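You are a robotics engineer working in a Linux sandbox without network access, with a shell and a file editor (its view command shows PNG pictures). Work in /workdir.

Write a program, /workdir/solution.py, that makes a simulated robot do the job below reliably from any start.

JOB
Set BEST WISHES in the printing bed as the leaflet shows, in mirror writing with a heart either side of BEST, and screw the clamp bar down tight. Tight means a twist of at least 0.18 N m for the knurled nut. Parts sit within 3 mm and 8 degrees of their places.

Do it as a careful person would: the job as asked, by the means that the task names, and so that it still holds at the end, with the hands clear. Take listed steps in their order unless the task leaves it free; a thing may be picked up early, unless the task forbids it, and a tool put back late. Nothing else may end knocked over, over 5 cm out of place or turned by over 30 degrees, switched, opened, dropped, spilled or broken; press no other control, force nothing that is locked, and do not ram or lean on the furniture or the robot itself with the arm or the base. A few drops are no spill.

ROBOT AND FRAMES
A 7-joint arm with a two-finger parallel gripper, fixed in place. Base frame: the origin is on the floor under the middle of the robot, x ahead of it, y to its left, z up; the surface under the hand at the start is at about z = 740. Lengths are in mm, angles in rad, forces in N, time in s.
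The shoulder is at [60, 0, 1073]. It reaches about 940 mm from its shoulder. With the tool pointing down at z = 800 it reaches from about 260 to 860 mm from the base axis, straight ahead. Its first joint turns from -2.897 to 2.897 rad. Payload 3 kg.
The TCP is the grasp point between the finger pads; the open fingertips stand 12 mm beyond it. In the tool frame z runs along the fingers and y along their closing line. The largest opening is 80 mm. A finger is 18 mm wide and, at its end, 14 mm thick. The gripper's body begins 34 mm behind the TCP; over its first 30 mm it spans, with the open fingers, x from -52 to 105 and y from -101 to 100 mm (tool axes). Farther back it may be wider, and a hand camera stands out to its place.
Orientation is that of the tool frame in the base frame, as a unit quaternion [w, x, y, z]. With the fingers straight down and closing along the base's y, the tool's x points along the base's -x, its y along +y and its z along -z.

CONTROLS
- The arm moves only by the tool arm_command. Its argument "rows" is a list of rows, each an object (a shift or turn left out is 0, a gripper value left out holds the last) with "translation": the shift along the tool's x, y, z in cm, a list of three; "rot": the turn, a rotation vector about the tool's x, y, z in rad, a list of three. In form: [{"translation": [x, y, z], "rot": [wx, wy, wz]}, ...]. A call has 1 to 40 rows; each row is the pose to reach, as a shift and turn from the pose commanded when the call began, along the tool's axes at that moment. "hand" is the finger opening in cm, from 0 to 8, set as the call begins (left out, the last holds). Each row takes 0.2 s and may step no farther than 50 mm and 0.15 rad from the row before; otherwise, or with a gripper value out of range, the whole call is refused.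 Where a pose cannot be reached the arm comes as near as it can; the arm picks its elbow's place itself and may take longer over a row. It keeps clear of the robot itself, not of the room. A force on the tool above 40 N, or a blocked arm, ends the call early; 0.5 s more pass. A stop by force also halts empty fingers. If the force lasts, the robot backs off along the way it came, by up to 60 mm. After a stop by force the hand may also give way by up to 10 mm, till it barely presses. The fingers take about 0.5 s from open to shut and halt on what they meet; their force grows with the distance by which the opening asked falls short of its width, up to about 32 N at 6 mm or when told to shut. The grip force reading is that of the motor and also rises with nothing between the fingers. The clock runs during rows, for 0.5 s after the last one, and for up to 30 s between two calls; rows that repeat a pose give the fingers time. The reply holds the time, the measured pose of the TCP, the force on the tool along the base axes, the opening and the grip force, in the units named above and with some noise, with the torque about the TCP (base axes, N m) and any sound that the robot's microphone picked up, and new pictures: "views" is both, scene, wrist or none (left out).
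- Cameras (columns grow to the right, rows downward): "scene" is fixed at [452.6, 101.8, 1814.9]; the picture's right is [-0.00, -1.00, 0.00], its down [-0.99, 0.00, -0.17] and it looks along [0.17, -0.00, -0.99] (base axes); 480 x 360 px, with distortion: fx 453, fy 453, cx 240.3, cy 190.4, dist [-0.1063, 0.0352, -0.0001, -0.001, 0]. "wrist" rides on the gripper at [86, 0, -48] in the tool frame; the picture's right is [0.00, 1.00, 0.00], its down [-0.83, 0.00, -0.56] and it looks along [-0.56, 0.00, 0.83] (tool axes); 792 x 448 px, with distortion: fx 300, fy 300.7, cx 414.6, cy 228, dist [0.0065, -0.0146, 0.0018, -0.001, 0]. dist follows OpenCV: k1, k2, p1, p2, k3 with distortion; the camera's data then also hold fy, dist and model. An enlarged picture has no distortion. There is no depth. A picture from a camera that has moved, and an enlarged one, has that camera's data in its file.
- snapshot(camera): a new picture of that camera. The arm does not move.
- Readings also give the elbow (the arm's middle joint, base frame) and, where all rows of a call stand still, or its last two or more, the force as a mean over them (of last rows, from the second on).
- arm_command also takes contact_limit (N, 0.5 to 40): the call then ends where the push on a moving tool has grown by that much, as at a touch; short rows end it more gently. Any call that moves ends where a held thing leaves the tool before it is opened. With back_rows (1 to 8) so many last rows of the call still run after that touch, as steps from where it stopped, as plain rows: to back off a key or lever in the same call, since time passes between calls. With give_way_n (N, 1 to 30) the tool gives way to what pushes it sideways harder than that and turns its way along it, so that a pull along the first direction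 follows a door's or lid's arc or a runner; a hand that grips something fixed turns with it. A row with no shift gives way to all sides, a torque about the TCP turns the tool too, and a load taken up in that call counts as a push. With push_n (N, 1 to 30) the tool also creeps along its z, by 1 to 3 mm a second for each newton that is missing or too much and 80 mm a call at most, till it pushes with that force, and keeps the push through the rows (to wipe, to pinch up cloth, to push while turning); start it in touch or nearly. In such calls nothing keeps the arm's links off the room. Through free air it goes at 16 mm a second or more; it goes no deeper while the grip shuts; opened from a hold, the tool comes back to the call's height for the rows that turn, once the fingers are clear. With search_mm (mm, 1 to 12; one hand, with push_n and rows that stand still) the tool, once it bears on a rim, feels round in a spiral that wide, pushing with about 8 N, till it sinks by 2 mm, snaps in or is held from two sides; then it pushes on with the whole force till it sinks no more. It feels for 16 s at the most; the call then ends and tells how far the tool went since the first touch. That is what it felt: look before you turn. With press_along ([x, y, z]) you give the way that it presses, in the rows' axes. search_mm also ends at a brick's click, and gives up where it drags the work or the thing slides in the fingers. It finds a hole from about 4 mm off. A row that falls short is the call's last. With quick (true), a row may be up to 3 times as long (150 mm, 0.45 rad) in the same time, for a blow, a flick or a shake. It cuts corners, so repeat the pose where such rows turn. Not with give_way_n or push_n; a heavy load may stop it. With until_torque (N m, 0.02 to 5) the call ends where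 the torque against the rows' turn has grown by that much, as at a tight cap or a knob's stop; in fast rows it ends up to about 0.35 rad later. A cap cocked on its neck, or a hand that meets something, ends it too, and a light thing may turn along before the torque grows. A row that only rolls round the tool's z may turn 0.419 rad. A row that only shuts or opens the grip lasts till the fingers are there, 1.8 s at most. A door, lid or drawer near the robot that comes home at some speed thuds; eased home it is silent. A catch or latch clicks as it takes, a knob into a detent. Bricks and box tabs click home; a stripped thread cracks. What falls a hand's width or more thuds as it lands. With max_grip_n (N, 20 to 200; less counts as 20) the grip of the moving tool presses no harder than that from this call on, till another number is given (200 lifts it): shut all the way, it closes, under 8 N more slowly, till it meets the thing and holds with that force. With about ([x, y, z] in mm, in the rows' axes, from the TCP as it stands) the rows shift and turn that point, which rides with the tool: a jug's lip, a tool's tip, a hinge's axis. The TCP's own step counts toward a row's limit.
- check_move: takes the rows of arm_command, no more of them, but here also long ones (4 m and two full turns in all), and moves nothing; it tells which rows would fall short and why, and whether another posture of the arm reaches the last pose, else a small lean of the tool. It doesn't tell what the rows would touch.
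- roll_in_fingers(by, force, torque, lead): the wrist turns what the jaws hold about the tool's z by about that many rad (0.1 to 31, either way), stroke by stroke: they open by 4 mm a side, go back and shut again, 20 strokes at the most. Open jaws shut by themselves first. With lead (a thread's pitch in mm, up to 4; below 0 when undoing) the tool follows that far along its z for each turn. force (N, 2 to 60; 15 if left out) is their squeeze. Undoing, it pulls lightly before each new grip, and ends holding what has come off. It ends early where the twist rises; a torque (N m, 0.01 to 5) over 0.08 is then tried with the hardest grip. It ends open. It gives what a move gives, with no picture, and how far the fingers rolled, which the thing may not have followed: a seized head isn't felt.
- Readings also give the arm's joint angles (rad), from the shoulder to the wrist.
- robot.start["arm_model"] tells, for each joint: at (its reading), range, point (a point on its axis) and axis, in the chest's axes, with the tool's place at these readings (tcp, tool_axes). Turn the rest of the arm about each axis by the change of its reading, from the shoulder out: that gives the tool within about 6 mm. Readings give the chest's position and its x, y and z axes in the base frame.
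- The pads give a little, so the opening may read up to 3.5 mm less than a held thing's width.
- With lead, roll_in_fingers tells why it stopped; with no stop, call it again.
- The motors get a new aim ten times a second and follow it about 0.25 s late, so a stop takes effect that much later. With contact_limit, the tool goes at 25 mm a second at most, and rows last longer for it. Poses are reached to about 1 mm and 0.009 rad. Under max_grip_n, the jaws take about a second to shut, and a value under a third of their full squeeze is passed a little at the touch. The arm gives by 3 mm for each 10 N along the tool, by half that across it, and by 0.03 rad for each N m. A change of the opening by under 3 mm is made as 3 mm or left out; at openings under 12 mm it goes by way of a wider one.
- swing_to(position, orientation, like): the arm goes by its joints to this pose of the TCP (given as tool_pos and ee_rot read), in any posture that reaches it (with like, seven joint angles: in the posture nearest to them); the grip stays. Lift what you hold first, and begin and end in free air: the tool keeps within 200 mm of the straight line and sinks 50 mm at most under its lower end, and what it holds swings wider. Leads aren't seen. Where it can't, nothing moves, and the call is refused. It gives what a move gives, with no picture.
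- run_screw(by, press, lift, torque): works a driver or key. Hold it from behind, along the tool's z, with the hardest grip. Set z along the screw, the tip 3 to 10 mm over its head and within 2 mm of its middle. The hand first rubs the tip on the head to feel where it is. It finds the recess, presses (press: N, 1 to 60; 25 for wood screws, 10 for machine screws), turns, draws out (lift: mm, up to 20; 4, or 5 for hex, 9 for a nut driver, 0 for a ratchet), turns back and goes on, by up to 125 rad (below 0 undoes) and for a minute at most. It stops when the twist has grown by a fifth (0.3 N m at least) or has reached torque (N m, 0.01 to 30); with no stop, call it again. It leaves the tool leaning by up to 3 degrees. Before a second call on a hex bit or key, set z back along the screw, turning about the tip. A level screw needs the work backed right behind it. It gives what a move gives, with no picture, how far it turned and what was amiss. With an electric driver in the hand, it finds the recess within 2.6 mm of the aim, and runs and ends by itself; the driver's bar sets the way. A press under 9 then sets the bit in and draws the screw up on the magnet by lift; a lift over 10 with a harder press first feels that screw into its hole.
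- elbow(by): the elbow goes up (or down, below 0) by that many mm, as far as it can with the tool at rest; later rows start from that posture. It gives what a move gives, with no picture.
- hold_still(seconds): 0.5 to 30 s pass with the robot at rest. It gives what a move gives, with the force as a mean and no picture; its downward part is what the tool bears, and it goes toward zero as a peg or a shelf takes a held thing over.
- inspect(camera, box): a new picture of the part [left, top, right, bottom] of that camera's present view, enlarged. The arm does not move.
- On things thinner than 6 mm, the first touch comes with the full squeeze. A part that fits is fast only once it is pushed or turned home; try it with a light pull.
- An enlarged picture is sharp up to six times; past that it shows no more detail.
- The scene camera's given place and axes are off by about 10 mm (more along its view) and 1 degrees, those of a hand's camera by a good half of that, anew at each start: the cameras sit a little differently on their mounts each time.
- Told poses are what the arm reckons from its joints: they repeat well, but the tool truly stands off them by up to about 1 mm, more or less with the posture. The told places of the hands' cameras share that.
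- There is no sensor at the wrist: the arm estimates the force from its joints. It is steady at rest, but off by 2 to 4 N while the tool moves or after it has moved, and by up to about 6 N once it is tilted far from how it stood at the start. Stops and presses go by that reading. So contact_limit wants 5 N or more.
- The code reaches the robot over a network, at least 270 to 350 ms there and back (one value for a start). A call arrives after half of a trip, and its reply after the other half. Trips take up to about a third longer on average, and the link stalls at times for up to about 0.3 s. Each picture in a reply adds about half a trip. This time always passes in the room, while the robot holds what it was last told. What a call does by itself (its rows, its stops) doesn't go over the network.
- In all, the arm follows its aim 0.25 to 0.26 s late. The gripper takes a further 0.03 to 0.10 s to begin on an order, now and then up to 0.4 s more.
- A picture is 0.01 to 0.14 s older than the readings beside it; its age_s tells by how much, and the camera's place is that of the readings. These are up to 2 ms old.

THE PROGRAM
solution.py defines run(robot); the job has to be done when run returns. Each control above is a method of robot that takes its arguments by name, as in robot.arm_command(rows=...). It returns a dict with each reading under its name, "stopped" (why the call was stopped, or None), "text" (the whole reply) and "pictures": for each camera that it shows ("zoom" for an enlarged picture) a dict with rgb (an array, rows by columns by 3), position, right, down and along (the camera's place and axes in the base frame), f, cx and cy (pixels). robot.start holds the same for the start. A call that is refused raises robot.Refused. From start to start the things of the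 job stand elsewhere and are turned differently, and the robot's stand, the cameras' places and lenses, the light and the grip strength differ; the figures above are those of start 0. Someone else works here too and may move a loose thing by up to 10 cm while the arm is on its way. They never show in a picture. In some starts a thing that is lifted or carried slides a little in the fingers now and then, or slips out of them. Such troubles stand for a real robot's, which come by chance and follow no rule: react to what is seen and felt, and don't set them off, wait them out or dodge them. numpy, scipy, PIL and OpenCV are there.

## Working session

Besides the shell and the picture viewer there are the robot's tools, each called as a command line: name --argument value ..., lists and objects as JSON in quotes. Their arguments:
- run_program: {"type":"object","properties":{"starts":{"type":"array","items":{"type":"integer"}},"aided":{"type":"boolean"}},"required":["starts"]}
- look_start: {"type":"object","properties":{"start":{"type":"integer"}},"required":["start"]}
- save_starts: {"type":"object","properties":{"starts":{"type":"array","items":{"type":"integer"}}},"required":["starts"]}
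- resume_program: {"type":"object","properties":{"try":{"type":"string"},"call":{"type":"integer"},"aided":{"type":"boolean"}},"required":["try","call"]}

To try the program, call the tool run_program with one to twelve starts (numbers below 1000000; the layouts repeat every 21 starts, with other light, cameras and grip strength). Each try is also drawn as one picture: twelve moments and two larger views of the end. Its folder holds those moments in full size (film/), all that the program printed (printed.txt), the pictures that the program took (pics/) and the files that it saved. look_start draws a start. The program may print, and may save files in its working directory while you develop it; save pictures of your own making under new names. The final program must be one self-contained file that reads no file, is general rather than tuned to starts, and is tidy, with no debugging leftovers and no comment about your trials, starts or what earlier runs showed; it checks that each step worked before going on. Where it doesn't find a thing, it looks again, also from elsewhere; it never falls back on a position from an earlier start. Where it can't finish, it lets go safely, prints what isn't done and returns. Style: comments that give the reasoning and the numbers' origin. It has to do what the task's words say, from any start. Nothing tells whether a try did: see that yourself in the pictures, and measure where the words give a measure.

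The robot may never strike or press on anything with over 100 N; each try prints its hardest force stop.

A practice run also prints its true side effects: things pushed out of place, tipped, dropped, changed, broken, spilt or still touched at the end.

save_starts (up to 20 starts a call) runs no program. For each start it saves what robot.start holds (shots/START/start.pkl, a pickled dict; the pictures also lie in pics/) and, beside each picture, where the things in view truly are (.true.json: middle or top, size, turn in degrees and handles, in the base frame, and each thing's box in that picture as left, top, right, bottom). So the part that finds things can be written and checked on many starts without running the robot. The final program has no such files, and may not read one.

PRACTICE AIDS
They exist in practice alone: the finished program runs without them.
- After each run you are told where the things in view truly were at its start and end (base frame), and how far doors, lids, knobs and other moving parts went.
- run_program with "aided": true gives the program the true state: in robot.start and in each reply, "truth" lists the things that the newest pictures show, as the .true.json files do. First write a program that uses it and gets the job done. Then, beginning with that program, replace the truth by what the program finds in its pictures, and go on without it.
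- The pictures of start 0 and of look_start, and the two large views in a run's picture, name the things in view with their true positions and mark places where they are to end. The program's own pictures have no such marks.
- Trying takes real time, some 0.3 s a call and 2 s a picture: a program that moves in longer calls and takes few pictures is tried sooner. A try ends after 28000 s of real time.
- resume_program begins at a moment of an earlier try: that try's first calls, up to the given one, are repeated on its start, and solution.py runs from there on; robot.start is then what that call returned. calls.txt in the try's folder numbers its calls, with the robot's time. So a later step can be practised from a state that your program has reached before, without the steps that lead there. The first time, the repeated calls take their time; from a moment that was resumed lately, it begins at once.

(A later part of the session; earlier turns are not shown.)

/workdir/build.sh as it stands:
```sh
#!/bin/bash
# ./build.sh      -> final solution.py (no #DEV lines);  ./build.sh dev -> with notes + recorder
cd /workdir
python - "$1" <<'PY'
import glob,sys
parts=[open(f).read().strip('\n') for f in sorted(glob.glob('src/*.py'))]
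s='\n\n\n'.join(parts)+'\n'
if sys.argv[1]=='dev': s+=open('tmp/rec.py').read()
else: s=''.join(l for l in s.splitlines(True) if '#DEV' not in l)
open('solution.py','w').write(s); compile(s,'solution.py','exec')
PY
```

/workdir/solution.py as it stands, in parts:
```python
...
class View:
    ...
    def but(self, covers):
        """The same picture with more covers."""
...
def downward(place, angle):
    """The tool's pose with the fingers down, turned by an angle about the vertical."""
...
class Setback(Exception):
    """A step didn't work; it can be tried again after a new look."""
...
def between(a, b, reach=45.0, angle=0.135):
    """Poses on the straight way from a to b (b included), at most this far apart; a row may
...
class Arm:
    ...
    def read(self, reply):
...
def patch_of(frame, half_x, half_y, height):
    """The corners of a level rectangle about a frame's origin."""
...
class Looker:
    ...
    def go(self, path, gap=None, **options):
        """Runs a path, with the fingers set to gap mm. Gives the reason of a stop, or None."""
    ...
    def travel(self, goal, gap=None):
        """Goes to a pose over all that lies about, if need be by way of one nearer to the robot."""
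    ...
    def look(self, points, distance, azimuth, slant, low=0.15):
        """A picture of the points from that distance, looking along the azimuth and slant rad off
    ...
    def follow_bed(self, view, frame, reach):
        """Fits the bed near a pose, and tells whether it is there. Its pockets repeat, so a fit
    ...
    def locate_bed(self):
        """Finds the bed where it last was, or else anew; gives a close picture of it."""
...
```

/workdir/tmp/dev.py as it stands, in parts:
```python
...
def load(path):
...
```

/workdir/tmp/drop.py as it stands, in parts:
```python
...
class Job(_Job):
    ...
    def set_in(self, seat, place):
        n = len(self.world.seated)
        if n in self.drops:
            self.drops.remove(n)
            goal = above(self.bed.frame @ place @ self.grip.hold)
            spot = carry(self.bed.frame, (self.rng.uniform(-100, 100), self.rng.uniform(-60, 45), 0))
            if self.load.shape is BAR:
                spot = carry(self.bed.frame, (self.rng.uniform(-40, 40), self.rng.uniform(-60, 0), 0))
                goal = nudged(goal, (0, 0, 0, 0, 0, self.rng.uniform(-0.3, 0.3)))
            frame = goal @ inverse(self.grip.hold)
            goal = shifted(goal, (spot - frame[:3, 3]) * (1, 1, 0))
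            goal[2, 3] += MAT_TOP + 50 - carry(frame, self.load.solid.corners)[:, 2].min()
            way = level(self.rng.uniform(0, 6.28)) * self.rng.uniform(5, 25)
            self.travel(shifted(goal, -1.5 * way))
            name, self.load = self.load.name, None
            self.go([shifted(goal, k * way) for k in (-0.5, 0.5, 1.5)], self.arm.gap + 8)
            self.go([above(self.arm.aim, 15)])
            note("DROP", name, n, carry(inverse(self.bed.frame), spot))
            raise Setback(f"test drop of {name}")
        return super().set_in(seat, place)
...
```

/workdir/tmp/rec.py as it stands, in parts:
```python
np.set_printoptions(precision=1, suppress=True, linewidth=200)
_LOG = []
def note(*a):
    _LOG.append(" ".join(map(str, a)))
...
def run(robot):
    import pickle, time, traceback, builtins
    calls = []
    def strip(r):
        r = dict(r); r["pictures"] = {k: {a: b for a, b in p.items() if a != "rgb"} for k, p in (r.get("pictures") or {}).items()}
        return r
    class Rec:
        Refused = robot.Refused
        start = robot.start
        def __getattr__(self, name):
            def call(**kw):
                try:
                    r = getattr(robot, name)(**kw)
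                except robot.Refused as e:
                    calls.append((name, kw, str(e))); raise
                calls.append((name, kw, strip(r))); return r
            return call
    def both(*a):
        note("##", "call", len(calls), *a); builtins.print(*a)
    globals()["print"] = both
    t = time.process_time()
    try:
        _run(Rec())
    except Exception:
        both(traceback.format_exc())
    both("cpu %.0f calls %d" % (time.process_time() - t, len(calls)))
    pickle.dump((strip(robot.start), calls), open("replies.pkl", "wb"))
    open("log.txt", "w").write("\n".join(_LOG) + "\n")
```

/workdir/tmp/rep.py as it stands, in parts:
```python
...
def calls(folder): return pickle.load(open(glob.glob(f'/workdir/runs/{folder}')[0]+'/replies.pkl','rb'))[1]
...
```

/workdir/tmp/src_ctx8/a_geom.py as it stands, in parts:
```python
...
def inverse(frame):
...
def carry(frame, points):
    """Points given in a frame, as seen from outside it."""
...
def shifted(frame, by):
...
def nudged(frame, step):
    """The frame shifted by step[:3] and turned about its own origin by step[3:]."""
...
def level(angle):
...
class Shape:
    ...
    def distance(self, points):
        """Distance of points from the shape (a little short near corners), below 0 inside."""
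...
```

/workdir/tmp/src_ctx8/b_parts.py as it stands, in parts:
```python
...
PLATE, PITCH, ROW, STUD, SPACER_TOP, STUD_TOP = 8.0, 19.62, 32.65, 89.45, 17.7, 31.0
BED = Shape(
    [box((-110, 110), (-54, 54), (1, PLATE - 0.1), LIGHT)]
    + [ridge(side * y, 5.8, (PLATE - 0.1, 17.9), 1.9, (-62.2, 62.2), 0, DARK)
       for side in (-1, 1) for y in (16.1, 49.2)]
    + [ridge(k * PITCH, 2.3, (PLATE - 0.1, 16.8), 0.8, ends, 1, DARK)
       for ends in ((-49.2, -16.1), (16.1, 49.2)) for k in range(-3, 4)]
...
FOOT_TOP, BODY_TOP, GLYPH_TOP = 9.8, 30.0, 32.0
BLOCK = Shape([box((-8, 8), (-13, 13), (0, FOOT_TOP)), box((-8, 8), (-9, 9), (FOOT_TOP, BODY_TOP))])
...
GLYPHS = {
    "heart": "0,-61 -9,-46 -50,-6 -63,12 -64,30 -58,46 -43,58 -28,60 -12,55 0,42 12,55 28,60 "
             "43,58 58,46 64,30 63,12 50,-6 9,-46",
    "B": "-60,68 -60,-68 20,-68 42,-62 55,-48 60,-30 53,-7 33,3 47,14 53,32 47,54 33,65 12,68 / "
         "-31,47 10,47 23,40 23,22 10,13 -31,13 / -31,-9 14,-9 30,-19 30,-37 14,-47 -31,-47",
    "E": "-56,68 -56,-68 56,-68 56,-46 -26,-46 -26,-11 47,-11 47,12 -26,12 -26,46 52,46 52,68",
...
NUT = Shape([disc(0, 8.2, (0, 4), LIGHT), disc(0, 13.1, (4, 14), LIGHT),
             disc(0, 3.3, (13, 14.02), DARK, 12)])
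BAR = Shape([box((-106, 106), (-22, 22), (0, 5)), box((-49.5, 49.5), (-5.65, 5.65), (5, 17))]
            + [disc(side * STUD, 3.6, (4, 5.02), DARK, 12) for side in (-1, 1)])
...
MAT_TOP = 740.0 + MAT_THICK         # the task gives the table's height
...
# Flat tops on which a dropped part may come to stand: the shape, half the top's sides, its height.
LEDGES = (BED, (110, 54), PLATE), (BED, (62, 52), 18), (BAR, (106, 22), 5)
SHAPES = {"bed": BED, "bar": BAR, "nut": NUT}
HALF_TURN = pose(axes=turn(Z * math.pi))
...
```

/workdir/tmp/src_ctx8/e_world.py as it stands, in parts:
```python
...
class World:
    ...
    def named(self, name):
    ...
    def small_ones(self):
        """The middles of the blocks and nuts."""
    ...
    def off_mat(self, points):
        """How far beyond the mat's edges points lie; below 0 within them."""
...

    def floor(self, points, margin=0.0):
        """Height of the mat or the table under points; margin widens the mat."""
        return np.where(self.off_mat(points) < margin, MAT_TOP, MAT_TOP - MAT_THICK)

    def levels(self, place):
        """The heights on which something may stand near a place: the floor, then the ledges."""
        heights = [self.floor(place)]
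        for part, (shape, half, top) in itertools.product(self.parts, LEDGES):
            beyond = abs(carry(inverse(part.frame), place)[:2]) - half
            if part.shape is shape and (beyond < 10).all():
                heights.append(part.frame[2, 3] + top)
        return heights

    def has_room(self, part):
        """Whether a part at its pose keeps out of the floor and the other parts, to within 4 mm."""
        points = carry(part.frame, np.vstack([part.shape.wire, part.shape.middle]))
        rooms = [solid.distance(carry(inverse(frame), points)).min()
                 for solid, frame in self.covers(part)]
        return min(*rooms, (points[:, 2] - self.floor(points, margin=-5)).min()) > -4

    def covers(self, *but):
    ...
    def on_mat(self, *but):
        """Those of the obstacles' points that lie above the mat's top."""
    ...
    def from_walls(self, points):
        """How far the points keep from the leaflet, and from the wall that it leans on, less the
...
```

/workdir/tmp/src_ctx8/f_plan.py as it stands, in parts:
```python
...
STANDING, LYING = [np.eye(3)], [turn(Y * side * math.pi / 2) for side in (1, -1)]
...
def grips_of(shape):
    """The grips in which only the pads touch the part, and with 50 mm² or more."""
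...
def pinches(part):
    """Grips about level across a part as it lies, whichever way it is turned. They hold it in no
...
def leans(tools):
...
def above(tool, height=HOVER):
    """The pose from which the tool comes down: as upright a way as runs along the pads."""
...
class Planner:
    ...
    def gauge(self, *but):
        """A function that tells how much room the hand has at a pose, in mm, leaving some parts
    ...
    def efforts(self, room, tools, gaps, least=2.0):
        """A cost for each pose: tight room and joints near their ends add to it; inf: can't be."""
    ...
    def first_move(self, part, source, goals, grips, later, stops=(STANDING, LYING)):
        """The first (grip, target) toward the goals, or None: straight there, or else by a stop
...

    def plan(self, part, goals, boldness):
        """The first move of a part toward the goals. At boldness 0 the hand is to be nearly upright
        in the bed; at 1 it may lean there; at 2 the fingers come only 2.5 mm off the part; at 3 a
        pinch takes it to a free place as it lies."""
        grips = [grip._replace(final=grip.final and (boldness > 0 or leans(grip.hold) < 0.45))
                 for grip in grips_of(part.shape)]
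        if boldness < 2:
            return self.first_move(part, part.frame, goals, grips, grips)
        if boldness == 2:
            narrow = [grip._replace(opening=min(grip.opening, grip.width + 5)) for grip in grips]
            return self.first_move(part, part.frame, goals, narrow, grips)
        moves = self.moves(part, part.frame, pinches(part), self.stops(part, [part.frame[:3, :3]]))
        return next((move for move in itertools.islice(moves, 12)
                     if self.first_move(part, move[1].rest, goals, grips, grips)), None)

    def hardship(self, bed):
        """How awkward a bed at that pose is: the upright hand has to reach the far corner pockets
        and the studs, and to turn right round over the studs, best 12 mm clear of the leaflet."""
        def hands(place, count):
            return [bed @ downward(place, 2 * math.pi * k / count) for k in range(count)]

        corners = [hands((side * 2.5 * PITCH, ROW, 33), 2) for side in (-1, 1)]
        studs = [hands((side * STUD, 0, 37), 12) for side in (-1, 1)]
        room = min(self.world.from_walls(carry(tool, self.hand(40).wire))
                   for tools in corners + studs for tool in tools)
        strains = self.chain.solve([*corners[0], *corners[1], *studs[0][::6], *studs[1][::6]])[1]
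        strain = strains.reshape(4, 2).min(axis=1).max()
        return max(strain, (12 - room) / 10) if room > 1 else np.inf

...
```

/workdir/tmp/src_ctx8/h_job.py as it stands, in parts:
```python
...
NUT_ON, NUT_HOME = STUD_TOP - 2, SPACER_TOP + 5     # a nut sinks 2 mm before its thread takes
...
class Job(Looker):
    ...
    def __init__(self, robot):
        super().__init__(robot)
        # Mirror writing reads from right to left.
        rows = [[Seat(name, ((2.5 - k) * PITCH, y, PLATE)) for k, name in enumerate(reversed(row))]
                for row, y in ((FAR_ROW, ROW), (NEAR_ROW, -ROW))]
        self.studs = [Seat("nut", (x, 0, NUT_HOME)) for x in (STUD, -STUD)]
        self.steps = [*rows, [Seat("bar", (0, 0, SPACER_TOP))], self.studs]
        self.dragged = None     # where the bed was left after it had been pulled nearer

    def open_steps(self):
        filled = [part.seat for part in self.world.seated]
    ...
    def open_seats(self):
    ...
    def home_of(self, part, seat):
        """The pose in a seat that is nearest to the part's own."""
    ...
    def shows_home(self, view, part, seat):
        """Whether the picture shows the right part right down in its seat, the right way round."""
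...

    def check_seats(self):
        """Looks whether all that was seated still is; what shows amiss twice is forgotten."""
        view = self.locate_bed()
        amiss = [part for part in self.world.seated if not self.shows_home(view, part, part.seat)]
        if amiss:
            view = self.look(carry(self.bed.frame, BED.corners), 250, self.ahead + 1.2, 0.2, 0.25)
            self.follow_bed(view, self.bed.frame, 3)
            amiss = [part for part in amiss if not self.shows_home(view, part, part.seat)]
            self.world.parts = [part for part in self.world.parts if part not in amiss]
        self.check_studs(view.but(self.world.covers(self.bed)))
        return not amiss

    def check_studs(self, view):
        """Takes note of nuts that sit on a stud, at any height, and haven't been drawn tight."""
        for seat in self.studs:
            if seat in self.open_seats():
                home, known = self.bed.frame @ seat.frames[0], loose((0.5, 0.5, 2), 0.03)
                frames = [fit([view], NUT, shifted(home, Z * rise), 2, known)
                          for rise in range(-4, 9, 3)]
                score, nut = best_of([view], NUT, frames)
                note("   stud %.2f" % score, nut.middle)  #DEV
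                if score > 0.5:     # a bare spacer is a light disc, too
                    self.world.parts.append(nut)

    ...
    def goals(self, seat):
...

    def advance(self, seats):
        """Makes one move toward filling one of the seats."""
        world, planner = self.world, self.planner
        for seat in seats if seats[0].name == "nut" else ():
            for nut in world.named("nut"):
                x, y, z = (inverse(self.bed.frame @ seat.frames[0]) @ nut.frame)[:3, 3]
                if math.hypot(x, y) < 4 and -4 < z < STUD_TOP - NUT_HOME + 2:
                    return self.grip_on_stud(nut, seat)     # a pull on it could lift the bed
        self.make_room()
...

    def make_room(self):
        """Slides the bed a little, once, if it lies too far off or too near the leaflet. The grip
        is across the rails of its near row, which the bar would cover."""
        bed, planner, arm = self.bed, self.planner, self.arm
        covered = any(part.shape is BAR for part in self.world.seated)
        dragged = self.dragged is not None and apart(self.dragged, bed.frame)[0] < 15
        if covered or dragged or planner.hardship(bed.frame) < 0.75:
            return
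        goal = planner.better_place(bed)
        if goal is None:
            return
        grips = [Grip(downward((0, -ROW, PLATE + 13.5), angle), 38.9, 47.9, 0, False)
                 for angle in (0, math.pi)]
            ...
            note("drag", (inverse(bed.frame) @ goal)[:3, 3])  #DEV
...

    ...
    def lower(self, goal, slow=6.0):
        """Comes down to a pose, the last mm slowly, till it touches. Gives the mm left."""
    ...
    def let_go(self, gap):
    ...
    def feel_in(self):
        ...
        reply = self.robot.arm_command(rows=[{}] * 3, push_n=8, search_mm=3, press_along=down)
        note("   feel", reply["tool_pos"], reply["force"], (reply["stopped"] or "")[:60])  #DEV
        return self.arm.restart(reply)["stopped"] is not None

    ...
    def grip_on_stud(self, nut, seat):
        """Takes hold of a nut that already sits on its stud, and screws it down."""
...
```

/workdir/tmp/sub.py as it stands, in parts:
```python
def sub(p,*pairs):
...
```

```bash
cd /workdir/tmp && python - <<'E'
from sub import sub
sub('b_parts.py',
('LEDGES = (BED, (110, 54), PLATE), (BED, (62, 52), 18), (BAR, (106, 22), 5)\n',
 'LEDGES = ((BED, (110, 54), PLATE), (BED, (62, 52), 18), (BAR, (106, 22), 5), (BAR, (50, 6), 17),\n'
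 '          (BLOCK, (8, 9), GLYPH_TOP))\n'))
sub('e_world.py',
('''        for part, (shape, half, top) in itertools.product(self.parts, LEDGES):
            beyond = abs(carry(inverse(part.frame), place)[:2]) - half
            if part.shape is shape and (beyond < 10).all():
                heights.append(part.frame[2, 3] + top)
        return heights
''','''        for part, (shape, half, top) in itertools.product(self.parts, LEDGES):
            beyond, height = abs(carry(inverse(part.frame), place)[:2]) - half, part.frame[2, 3] + top
            new = part.shape is shape and min(abs(height - np.array(heights))) > 1
            if new and (beyond < 10).all() and (part.seat or shape is not BLOCK):
                heights.append(height)
        return heights
'''),
('''        """Whether a part at its pose keeps out of the floor and the other parts, to within 4 mm."""
''','''        """Whether a part at its pose keeps out of the floor and the other parts, to within 4 mm.
        A nut is too thin for that test to tell it from a known one; their middles do."""
        if any(math.dist(part.middle, middle) < 12 for middle in self.small_ones()):
            return False
'''))
sub('f_plan.py',
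(('    def plan(self, part, goals, boldness):','    def hardship('),'''    def plan(self, part, goals, boldness, direct):
        """The first move of a part toward the goals; unless direct, it ends on the mat. At boldness
        0 the hand is to be nearly upright in the bed; at 1 it may lean there; at 2 the fingers come
        only 2.5 mm off the part; at 3 a pinch takes it to a free place as it lies."""
        grips = [grip._replace(final=grip.final and (boldness > 0 or leans(grip.hold) < 0.45))
                 for grip in grips_of(part.shape)]
        if boldness < 3:
            firsts = [grip._replace(final=grip.final and direct,
                                    opening=min(grip.opening, grip.width + (9, 9, 5)[boldness]))
                      for grip in grips]
            return self.first_move(part, part.frame, goals, firsts, grips)
        moves = self.moves(part, part.frame, pinches(part), self.stops(part, [part.frame[:3, :3]]))
        return next((move for move in itertools.islice(moves, 12)
                     if self.first_move(part, move[1].rest, goals, grips, grips)), None)

    def way_out(self, part):
        """For a part that no grip fits: the pose at which the shut fingertips touch its top, and a
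        slide of 35 mm from there into the open; or None."""
        world, corners, found = self.world, part.corners, []
        points = world.on_mat(part)
        points = points[points[:, 2] > corners[:, 2].min() + 2]
        for way in map(level, np.arange(16) * math.pi / 8):
            frames = [shifted(part.frame, mm * way) for mm in (5, 15, 25, 35)]
            rooms = [min(part.solid.distance(carry(inverse(frame), points)).min(initial=20),
                         world.from_walls(carry(frame, part.solid.corners))) for frame in frames]
            place = np.r_[(part.middle + 4 * way)[:2], corners[:, 2].max() + 12]
            tools = [downward(place, angle) for angle in np.arange(12) * math.pi / 6]
            tools += [shifted(tool, 35 * way) for tool in tools]
            costs = self.efforts(self.gauge(part), tools, [0] * 24, least=1).reshape(2, 12).sum(axis=0)
            cost = costs.min() - sum(rooms) / 4 + max(world.off_mat(frames[-1][:3, 3]), 0) / 4
            found.append((cost, tools[costs.argmin()], 35 * way))
        cost, *move = min(found, key=lambda entry: entry[0])
        return move if np.isfinite(cost) else None

'''))
sub('h_job.py',
('''        self.dragged = None     # where the bed was left after it had been pulled nearer
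''','''        self.dragged = None     # where the bed was left after it had been pulled nearer
        self.amiss = []         # parts that were seated, but didn't show so at the last look
'''),
(('    def check_seats(self):','    def check_studs('),'''    def check_seats(self):
        """Looks whether all that was seated still is. What shows amiss twice no longer counts, till
        it shows home again: something that had fallen on it may have hidden it or pressed it over."""
        view = self.locate_bed()
        for part in self.amiss:
            if part.seat in self.open_seats():
                part.frame = self.home_of(part, part.seat)
                self.world.parts.append(part)
        amiss = [part for part in self.world.seated if not self.shows_home(view, part, part.seat)]
        if amiss:
            view = self.look(carry(self.bed.frame, BED.corners), 250, self.ahead + 1.2, 0.2, 0.25)
            self.follow_bed(view, self.bed.frame, 3)
            amiss = [part for part in amiss if not self.shows_home(view, part, part.seat)]
            self.world.parts = [part for part in self.world.parts if part not in amiss]
        self.check_studs(view.but(self.world.covers(self.bed)))
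        self.amiss = amiss
        return not amiss

'''),
(('    def advance(self, seats):','    def make_room('),'''    def stud_under(self, part):
        """The seat of the stud on which a nut sits, or None."""
        for seat in self.studs if part.shape is NUT else ():
            x, y, z = (inverse(self.bed.frame @ seat.frames[0]) @ part.frame)[:3, 3]
            if math.hypot(x, y) < 4 and -4 < z < STUD_TOP - NUT_HOME + 2:
                return seat
        return None

    def movable(self, name):
        """The loose parts of that name. A pull on a nut on its stud, or on anything under a nut or
        under the bar, could lift the bed."""
        world = self.world
        above_it = {"nut": (), "bar": ("nut",)}.get(name, ("nut", "bar"))
        if any(part.name in above_it and (part.seat or self.stud_under(part)) for part in world.parts):
            return []
        return [part for part in world.named(name) if not self.stud_under(part)]

    def advance(self, seats):
        """Makes one move toward filling one of the seats."""
        world, planner = self.world, self.planner
        if self.clear_bed():
            return self.take_stock(0)
        for nut in world.named("nut"):
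            if self.stud_under(nut) in seats:
                return self.grip_on_stud(nut, self.stud_under(nut))
        self.make_room()
        wanted = [(seat, part) for seat in seats for part in self.movable(seat.name)]
        # A block whose glyph is hidden may be a missing one; set upright, it can be read.
        wanted += [(seat, part) for seat in seats for part in self.movable(None)
                   if seat.name in GLYPHS and not world.named(seat.name)]
        names = " or ".join(seat.name for seat in seats)
        if not wanted:
            raise Setback(f"no {names} can be found")
        if self.fetch(wanted, direct=True):
            return
        # A part that is needed later may be in the way. The spare blocks have to stay put.
        later = {part for seat in self.open_seats() for part in self.movable(seat.name)}
        places = [part.middle for _, part in wanted]
        places += [self.goals(seat)[0].frame[:3, 3] for seat in seats]
        for part in later:
            if any(0 < math.dist(part.middle, place) < 45 + part.shape.radius for place in places):
                stops = planner.stops(part, STANDING)
                for move in planner.moves(part, part.frame, grips_of(part.shape), stops):
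                    return self.move(part, *move, None)
        self.rake(wanted[0][1])
        raise Setback(f"no {names} can be gripped")

    def fetch(self, wanted, direct):
        """Makes the least bold move of any part toward its seat, and tells whether there was one."""
        for boldness, (seat, part) in itertools.product(range(4), wanted):
            move = self.planner.plan(part, self.goals(seat), boldness, direct)
            if move:
                self.move(part, *move, seat)
                return True
        return False

    def clear_bed(self):
        """Takes the highest of the parts that have fallen on the bed to the mat, as others may lie
        under it or lean on it. Tells whether there was one."""
        seats = {seat.name: seat for step in self.steps for seat in step}
        fallen = [part for name in (*seats, None) for part in self.movable(name)
                  if self.world.over_bed(part.middle)]
        if fallen:
            part = max(fallen, key=lambda part: part.corners[:, 2].max())
            if not self.fetch([(seats[part.name or "heart"], part)], direct=False):
                self.rake(part)
                raise Setback(f"the {part.name or 'block'} on the bed can't be gripped")
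        return bool(fallen)

    def rake(self, part):
        """Draws a part out of a corner, with the shut fingertips pressed on its top."""
        for tool, slide in filter(None, [self.planner.way_out(part)]):
            note("rake", part.name, part.middle, slide)  #DEV
            self.travel(above(tool), 0)
            self.lower(above(tool, -6), 12)
            # The arm gives by 3 mm for each 10 N, so 2 mm keep the touch.
            self.go(between(self.arm.aim, shifted(self.arm.aim, slide - 2 * Z), 5), contact_limit=20)
            self.let_go(None)

'''))
sub('e_world.py',
('''    def floor(self, points, margin=0.0):''','''    def over_bed(self, place):
        beds = [part.frame for part in self.parts if part.shape is BED]
        return any((abs(carry(inverse(bed), place)[:2]) < (110, 54)).all() for bed in beds)

    def floor(self, points, margin=0.0):'''))
E
cat > drop2.py <<'E'


_Job = Job
class Job(_Job):
    """many deliberate drops over the bed, each followed by four pictures of the bed"""
    def __init__(self, robot):
        super().__init__(robot)
        self.rng = np.random.default_rng(int(abs(robot.start["tool_pos"][0] * 1000 + robot.start["tool_pos"][1] * 10)) + SEED)
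        self.drops = [n for n in range(12) if self.rng.random() < (0.15 if n < 3 else 0.4)] + [12, 13, 14]
        self.stuck = 0

    def take_stock(self, turned):
        n = len(self.world.seated)
        self.stuck = self.stuck + 1 if n <= getattr(self, "best", -1) else 0
        self.best = max(n, getattr(self, "best", -1))
        if self.stuck > 5:
            raise SystemError("stuck")
        return super().take_stock(turned)

    def set_in(self, seat, place):
        n = len(self.world.seated)
        if n in self.drops:
            self.drops.remove(n)
            goal = above(self.bed.frame @ place @ self.grip.hold)
            spot = carry(self.bed.frame, (self.rng.uniform(-90, 90), self.rng.uniform(-50, 45), 0))
            if self.load.shape is BLOCK and self.rng.random() < 0.4:
                spot = carry(self.bed.frame, place[:3, 3] + (self.rng.uniform(-12, 12), self.rng.uniform(-12, 12), 0))
            if self.load.shape is BAR:
                spot = carry(self.bed.frame, (self.rng.uniform(-40, 40), self.rng.uniform(-60, 0), 0))
                goal = nudged(goal, (0, 0, 0, 0, 0, self.rng.uniform(-0.3, 0.3)))
            frame = goal @ inverse(self.grip.hold)
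            goal = shifted(goal, (spot - frame[:3, 3]) * (1, 1, 0))
            goal[2, 3] += MAT_TOP + 50 - carry(frame, self.load.solid.corners)[:, 2].min()
            way = level(self.rng.uniform(0, 6.28)) * self.rng.uniform(2, 20)
            self.travel(shifted(goal, -1.5 * way))
            name, self.load = self.load.name, None
            self.go([shifted(goal, k * way) for k in (-0.5, 0.5, 1.5)], self.arm.gap + 8)
            self.go([above(self.arm.aim, 15)])
            note("DROP", name, n, carry(inverse(self.bed.frame), spot))
            for turned in (0.3, -1.3, 1.7):
                try:
                    self.look(patch_of(self.bed.frame, 125, 70, 20), 250, self.ahead + turned, 0.5, 0.2)
                    print("BEDVIEW", [(p.name, np.round(p.frame[:3], 4).tolist()) for p in [self.bed] + self.world.seated].__repr__().replace(" ", ""))
                except Setback:
                    pass
            raise Setback(f"test drop of {name}")
        return super().set_in(seat, place)
SEED = 0
E
python - <<'E'
s=open('/workdir/tmp/drop2.py').read()
s=s.replace('''                    print("BEDVIEW", [(p.name, np.round(p.frame[:3], 4).tolist()) for p in [self.bed] + self.world.seated].__repr__().replace(" ", ""))
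''','''                    _EXTRA.append((_CALLS[0].__len__(), name, self.mount.shift, self.world.mat, [(p.name, p.frame) for p in [self.bed] + self.world.seated]))
''')
open('/workdir/tmp/drop2.py','w').write(s)
s=open('/workdir/tmp/rec.py').read()
s=s.replace("_LOG = []\n","_LOG, _EXTRA, _CALLS = [], [], []\n").replace("    calls = []\n","    calls = []; _CALLS.append(calls)\n").replace('''    open("log.txt"''','''    pickle.dump(_EXTRA, open("extra.pkl", "wb"))
    open("log.txt"''')
open('/workdir/tmp/rec.py','w').write(s)
E
cd /workdir && grep -n "def turn_vector" -A3 src/a_geom.py | head -3; ./build.sh dev && cat tmp/drop2.py >> solution.py && python -m pyflakes solution.py 2>/dev/null | head
```

```text
34:def turn_vector(matrix):
35-    return Rotation.from_matrix(matrix[:3, :3]).as_rotvec()
36-
```

run_program --starts '[2205,2206,2207,2211,2212,2214,2216,2224]' --aided true

```text
start 2205: the simulator could not run this start; take another

start 2206: the simulator could not run this start; take another

start 2207: the program ran to its end; ended at 1989 s after 843 calls; force stops 0; side effects: none; picture: runs/035_start2207/film.png
truly, at the start (base frame, mm): printing bed middle [715.0, 100.0, 763.0], turned -90.0 degrees; heart block middle [622.0, -38.0, 764.0], turned -26.0 degrees; letter b block middle [760.0, 388.0, 764.0], turned 75.0 degrees; letter e block middle [749.0, 235.0, 764.0], turned 109.0 degrees; letter s block middle [603.0, 51.0, 764.0], turned -106.0 degrees; letter t block middle [622.0, -284.0, 764.0], turned -117.0 degrees; heart block middle [610.0, 262.0, 764.0], turned -41.0 degrees; letter w block middle [570.0, -192.0, 764.0], turned -68.0 degrees; letter i block middle [669.0, 397.0, 764.0], turned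 144.0 degrees; letter s block middle [796.0, -52.0, 764.0], turned 139.0 degrees; letter h block middle [681.0, -292.0, 764.0], turned 140.0 degrees; letter e block middle [733.0, 308.0, 764.0], turned -6.0 degrees; letter s block middle [590.0, 331.0, 764.0], turned 22.0 degrees; clamp bar middle [486.0, 53.0, 756.0], turned 50.0 degrees; knurled nut middle [770.0, 450.0, 755.0], turned -108.0 degrees; knurled nut middle [616.0, -217.0, 755.0], turned 23.0 degrees
truly, at the end (base frame, mm): printing bed middle [715.0, 100.0, 763.0], turned -90.0 degrees; heart block middle [748.0, 51.0, 772.0], turned -90.0 degrees; letter b block middle [748.0, 71.0, 772.0], turned -90.0 degrees; letter e block middle [747.0, 90.0, 772.0], turned -90.0 degrees; letter s block middle [747.0, 110.0, 772.0], turned -90.0 degrees; letter t block middle [748.0, 129.0, 772.0], turned -90.0 degrees; heart block middle [747.0, 149.0, 772.0], turned -90.0 degrees; letter w block middle [579.0, 230.0, 756.0], turned 178.0 degrees; letter i block middle [683.0, 70.0, 772.0], turned 90.0 degrees; letter s block middle [796.0, -52.0, 764.0], turned 139.0 degrees; letter h block middle [681.0, -292.0, 764.0], turned 140.0 degrees; letter e block middle [524.0, -93.0, 764.0], turned 85.0 degrees; letter s block middle [744.0, 150.0, 803.0], turned -91.0 degrees; clamp bar middle [486.0, 53.0, 756.0], turned 50.0 degrees; knurled nut middle [770.0, 450.0, 755.0], turned -108.0 degrees; knurled nut middle [616.0, -217.0, 755.0], turned 23.0 degrees
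Setback: test drop of E
Setback: the T won't go into its place
Setback: test drop of heart
Setback: test drop of W
Setback: test drop of S
Setback: no heart can be found
Setback: no heart can be found
Setback: no heart can be found
Setback: no heart can be found
Setback: no heart can be found
Setback: no heart can be found
Traceback (most recent call last):
  File "solution.py", line 2312, in run
    _run(Rec())
    ~~~~^^^^^^^
  File "solution.py", line 2273, in run
    job.work()
    ~~~~~~~~^^
  File "solution.py", line 1820, in work
    self.take_stock((0, 0.5, -0.5)[setbacks % 3])
    ~~~~~~~~~~~~~~~^^^^^^^^^^^^^^^^^^^^^^^^^^^^^^
  File "solution.py", line 2335, in take_stock
    raise SystemError("stuck")
SystemError: stuck

cpu 419 calls 843

start 2211: the program ran to its end; ended at 3079 s after 1190 calls; force stops 0; side effects: none; picture: runs/035_start2211/film.png
truly, at the start (base frame, mm): printing bed middle [715.0, 150.0, 763.0], turned -90.0 degrees; heart block middle [692.0, -66.0, 764.0], turned 92.0 degrees; letter b block middle [630.0, 475.0, 764.0], turned -110.0 degrees; letter e block middle [632.0, 199.0, 764.0], turned -39.0 degrees; letter s block middle [578.0, 192.0, 764.0], turned -114.0 degrees; letter t block middle [840.0, -87.0, 756.0], turned -179.0 degrees; heart block middle [741.0, 309.0, 764.0], turned -9.0 degrees; letter w block middle [432.0, 177.0, 756.0], turned -49.0 degrees; letter i block middle [798.0, 452.0, 764.0], turned -113.0 degrees; letter s block middle [763.0, -56.0, 764.0], turned -165.0 degrees; letter h block middle [754.0, -166.0, 764.0], turned -50.0 degrees; letter e block middle [797.0, 194.0, 764.0], turned 137.0 degrees; letter s block middle [541.0, 293.0, 764.0], turned -16.0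 degrees; clamp bar middle [515.0, 79.0, 756.0], turned 27.0 degrees; knurled nut middle [625.0, 533.0, 755.0], turned 0.0 degrees; knurled nut middle [711.0, -182.0, 755.0], turned -177.0 degrees
truly, at the end (base frame, mm): printing bed middle [715.0, 150.0, 763.0], turned -90.0 degrees; heart block middle [747.0, 101.0, 772.0], turned -90.0 degrees; letter b block middle [747.0, 120.0, 772.0], turned -90.0 degrees; letter e block middle [748.0, 140.0, 772.0], turned -90.0 degrees; letter s block middle [748.0, 159.0, 772.0], turned -90.0 degrees; letter t block middle [748.0, 179.0, 772.0], turned -90.0 degrees; heart block middle [747.0, 198.0, 772.0], turned -90.0 degrees; letter w block middle [683.0, 101.0, 772.0], turned -90.0 degrees; letter i block middle [682.0, 120.0, 772.0], turned -90.0 degrees; letter s block middle [683.0, 198.0, 772.0], turned -90.0 degrees; letter h block middle [712.0, 156.0, 773.0], turned 113.0 degrees; letter e block middle [682.0, 180.0, 772.0], turned -90.0 degrees; letter s block middle [683.0, 140.0, 772.0], turned -90.0 degrees; clamp bar middle [515.0, 79.0, 756.0], turned 27.0 degrees; knurled nut middle [625.0, 533.0, 755.0], turned 0.0 degrees; knurled nut middle [711.0, -182.0, 755.0], turned -177.0 degrees
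Setback: test drop of heart
Setback: test drop of B
Setback: the B isn't where it was
Setback: test drop of heart
Setback: no heart can be found
Setback: test drop of S
Setback: the S isn't where it was
Setback: test drop of H
Setback: no H can be found
Setback: no H can be found
Setback: no H can be found
Setback: no H can be found
Setback: no H can be found
Setback: the nut isn't where it was
Setback: no H can be found
Traceback (most recent call last):
  File "solution.py", line 2312, in run
    _run(Rec())
    ~~~~^^^^^^^
  File "solution.py", line 2273, in run
    job.work()
    ~~~~~~~~^^
  File "solution.py", line 1820, in work
    self.take_stock((0, 0.5, -0.5)[setbacks % 3])
    ~~~~~~~~~~~~~~~^^^^^^^^^^^^^^^^^^^^^^^^^^^^^^
  File "solution.py", line 2335, in take_stock
    raise SystemError("stuck")
SystemError: stuck

cpu 813 calls 1190

start 2212: the simulator could not run this start; take another

start 2214: the program ran to its end; ended at 1715 s after 604 calls; force stops 0; side effects: none; picture: runs/035_start2214/film.png
truly, at the start (base frame, mm): printing bed middle [704.0, 198.0, 763.0], turned -89.0 degrees; heart block middle [707.0, 47.0, 764.0], turned -159.0 degrees; letter b block middle [670.0, 462.0, 764.0], turned 131.0 degrees; letter e block middle [746.0, 354.0, 764.0], turned 39.0 degrees; letter s block middle [598.0, -117.0, 764.0], turned 40.0 degrees; letter t block middle [800.0, -154.0, 764.0], turned 14.0 degrees; heart block middle [786.0, 164.0, 764.0], turned 22.0 degrees; letter w block middle [504.0, 304.0, 764.0], turned 167.0 degrees; letter i block middle [614.0, 595.0, 764.0], turned -39.0 degrees; letter s block middle [793.0, 73.0, 764.0], turned -154.0 degrees; letter h block middle [692.0, -216.0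, 764.0], turned 21.0 degrees; letter e block middle [624.0, 407.0, 764.0], turned -1.0 degrees; letter s block middle [521.0, 401.0, 764.0], turned -28.0 degrees; clamp bar middle [528.0, 199.0, 756.0], turned -15.0 degrees; knurled nut middle [779.0, 491.0, 755.0], turned -20.0 degrees; knurled nut middle [683.0, -172.0, 755.0], turned 73.0 degrees
truly, at the end (base frame, mm): printing bed middle [704.0, 198.0, 763.0], turned -89.0 degrees; heart block middle [707.0, 47.0, 764.0], turned -159.0 degrees; letter b block middle [729.0, 190.0, 771.0], turned -89.0 degrees; letter e block middle [746.0, 354.0, 764.0], turned 39.0 degrees; letter s block middle [598.0, -117.0, 764.0], turned 40.0 degrees; letter t block middle [800.0, -154.0, 764.0], turned 14.0 degrees; heart block middle [737.0, 150.0, 772.0], turned -89.0 degrees; letter w block middle [504.0, 304.0, 764.0], turned 167.0 degrees; letter i block middle [614.0, 595.0, 764.0], turned -39.0 degrees; letter s block middle [793.0, 73.0, 764.0], turned -154.0 degrees; letter h block middle [692.0, -216.0, 764.0], turned 21.0 degrees; letter e block middle [572.0, 85.0, 764.0], turned -60.0 degrees; letter s block middle [521.0, 401.0, 764.0], turned -28.0 degrees; clamp bar middle [528.0, 199.0, 756.0], turned -15.0 degrees; knurled nut middle [779.0, 491.0, 755.0], turned -20.0 degrees; knurled nut middle [683.0, -172.0, 755.0], turned 73.0 degrees
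Setback: test drop of B
Setback: the E won't go into its place
Setback: the E won't go into its place
Setback: the E won't go into its place
Setback: the E won't go into its place
Setback: the E isn't where it was
Setback: the E won't go into its place
Traceback (most recent call last):
  File "solution.py", line 2312, in run
    _run(Rec())
    ~~~~^^^^^^^
  File "solution.py", line 2273, in run
    job.work()
    ~~~~~~~~^^
  File "solution.py", line 1820, in work
    self.take_stock((0, 0.5, -0.5)[setbacks % 3])
    ~~~~~~~~~~~~~~~^^^^^^^^^^^^^^^^^^^^^^^^^^^^^^
  File "solution.py", line 2335, in take_stock
    raise SystemError("stuck")
SystemError: stuck

cpu 632 calls 604

start 2216: the program ran to its end; ended at 1822 s after 825 calls; force stops 0; side effects: type nut on the floor; picture: runs/035_start2216/film.png
truly, at the start (base frame, mm): printing bed middle [762.0, 201.0, 763.0], turned 93.0 degrees; heart block middle [827.0, -63.0, 764.0], turned -177.0 degrees; letter b block middle [805.0, 449.0, 764.0], turned 4.0 degrees; letter e block middle [815.0, 357.0, 764.0], turned -148.0 degrees; letter s block middle [577.0, -29.0, 764.0], turned -42.0 degrees; letter t block middle [714.0, -256.0, 764.0], turned -40.0 degrees; heart block middle [659.0, 341.0, 764.0], turned 155.0 degrees; letter w block middle [515.0, 6.0, 756.0], turned -8.0 degrees; letter i block middle [741.0, 423.0, 764.0], turned 164.0 degrees; letter s block middle [745.0, 2.0, 764.0], turned -60.0 degrees; letter h block middle [765.0, -146.0, 764.0], turned -80.0 degrees; letter e block middle [738.0, 353.0, 764.0], turned -72.0 degrees; letter s block middle [579.0, 422.0, 764.0], turned -27.0 degrees; clamp bar middle [527.0, 170.0, 756.0], turned -24.0 degrees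; knurled nut middle [690.0, 548.0, 755.0], turned 91.0 degrees; knurled nut middle [770.0, -225.0, 755.0], turned -23.0 degrees
truly, at the end (base frame, mm): printing bed middle [763.0, 201.0, 763.0], turned 93.0 degrees; heart block middle [793.0, 252.0, 772.0], turned -87.0 degrees; letter b block middle [797.0, 174.0, 772.0], turned -88.0 degrees; letter e block middle [729.0, 229.0, 772.0], turned -87.0 degrees; letter s block middle [795.0, 213.0, 772.0], turned -87.0 degrees; letter t block middle [794.0, 232.0, 772.0], turned -87.0 degrees; heart block middle [798.0, 154.0, 772.0], turned -87.0 degrees; letter w block middle [733.0, 151.0, 772.0], turned -87.0 degrees; letter i block middle [732.0, 170.0, 772.0], turned 93.0 degrees; letter s block middle [728.0, 248.0, 772.0], turned -87.0 degrees; letter h block middle [730.0, 209.0, 772.0], turned -89.0 degrees; letter e block middle [796.0, 193.0, 772.0], turned -87.0 degrees; letter s block middle [731.0, 190.0, 772.0], turned -87.0 degrees; clamp bar middle [763.0, 202.0, 775.0], turned -87.0 degrees; knurled nut middle [767.0, 112.0, 777.0], turned -85.0 degrees; letter o block middle [755.0, -100.0, 764.0], turned -89.0 degrees
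Setback: test drop of W
Setback: test drop of E
Setback: test drop of bar
Setback: test drop of nut
Setback: no nut can be found
Setback: no nut can be found
Setback: no nut can be found
Setback: no nut can be found
Setback: no nut can be found
Setback: no nut can be found
Setback: no nut can be found
Traceback (most recent call last):
  File "solution.py", line 2312, in run
    _run(Rec())
    ~~~~^^^^^^^
  File "solution.py", line 2273, in run
    job.work()
    ~~~~~~~~^^
  File "solution.py", line 1820, in work
    self.take_stock((0, 0.5, -0.5)[setbacks % 3])
    ~~~~~~~~~~~~~~~^^^^^^^^^^^^^^^^^^^^^^^^^^^^^^
  File "solution.py", line 2335, in take_stock
    raise SystemError("stuck")
SystemError: stuck

cpu 212 calls 825

start 2224: the program ran to its end; ended at 3342 s after 1157 calls; force stops 1, the hardest at 40 N; side effects: none; picture: runs/035_start2224/film.png
truly, at the start (base frame, mm): printing bed middle [743.0, -6.0, 763.0], turned -83.0 degrees; heart block middle [830.0, 85.0, 764.0], turned -172.0 degrees; letter b block middle [714.0, 429.0, 764.0], turned 33.0 degrees; letter e block middle [843.0, 144.0, 764.0], turned 0.0 degrees; letter s block middle [546.0, -41.0, 764.0], turned -80.0 degrees; letter t block middle [709.0, -361.0, 764.0], turned -20.0 degrees; heart block middle [725.0, 205.0, 764.0], turned 84.0 degrees; letter w block middle [556.0, -257.0, 764.0], turned -90.0 degrees; letter i block middle [702.0, 336.0, 764.0], turned -102.0 degrees; letter s block middle [817.0, -144.0, 764.0], turned -91.0 degrees; letter h block middle [708.0, -205.0, 764.0], turned 171.0 degrees; letter e block middle [827.0, 244.0, 764.0], turned -22.0 degrees; letter s block middle [617.0, 27.0, 764.0], turned 96.0 degrees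; clamp bar middle [502.0, 232.0, 753.0], turned -96.0 degrees; knurled nut middle [760.0, 341.0, 755.0], turned 140.0 degrees; knurled nut middle [794.0, -197.0, 755.0], turned -53.0 degrees
truly, at the end (base frame, mm): printing bed middle [740.0, -8.0, 763.0], turned -83.0 degrees; heart block middle [768.0, 44.0, 772.0], turned -83.0 degrees; letter b block middle [776.0, -33.0, 772.0], turned -83.0 degrees; letter e block middle [843.0, 144.0, 764.0], turned 0.0 degrees; letter s block middle [709.0, -21.0, 772.0], turned -83.0 degrees; letter t block middle [769.0, 25.0, 772.0], turned -84.0 degrees; heart block middle [778.0, -52.0, 772.0], turned -83.0 degrees; letter w block middle [714.0, -60.0, 772.0], turned -83.0 degrees; letter i block middle [711.0, -41.0, 772.0], turned -82.0 degrees; letter s block middle [749.0, 1.0, 775.0], turned -86.0 degrees; letter h block middle [712.0, -1.0, 775.0], turned 95.0 degrees; letter e block middle [774.0, -14.0, 772.0], turned -84.0 degrees; letter s block middle [774.0, 6.0, 774.0], turned -83.0 degrees; clamp bar middle [502.0, 232.0, 753.0], turned -96.0 degrees; knurled nut middle [760.0, 341.0, 755.0], turned 140.0 degrees; knurled nut middle [794.0, -197.0, 755.0], turned -53.0 degrees
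Setback: test drop of S
Setback: the nut on the bed can't be gripped
Setback: test drop of T
Setback: test drop of W
Setback: test drop of I
Setback: the nut isn't where it was
Setback: test drop of S
Setback: test drop of H
Setback: the fingers shut to a gap of 0.0 mm
Setback: the nut on the bed can't be gripped
Setback: the fingers shut to a gap of 0.0 mm
Setback: the S isn't where it was
Traceback (most recent call last):
  File "solution.py", line 2312, in run
    _run(Rec())
    ~~~~^^^^^^^
  File "solution.py", line 2273, in run
    job.work()
    ~~~~~~~~^^
  File "solution.py", line 1820, in work
    self.take_stock((0, 0.5, -0.5)[setbacks % 3])
    ~~~~~~~~~~~~~~~^^^^^^^^^^^^^^^^^^^^^^^^^^^^^^
  File "solution.py", line 2335, in take_stock
    raise SystemError("stuck")
SystemError: stuck

cpu 1011 calls 1157
```

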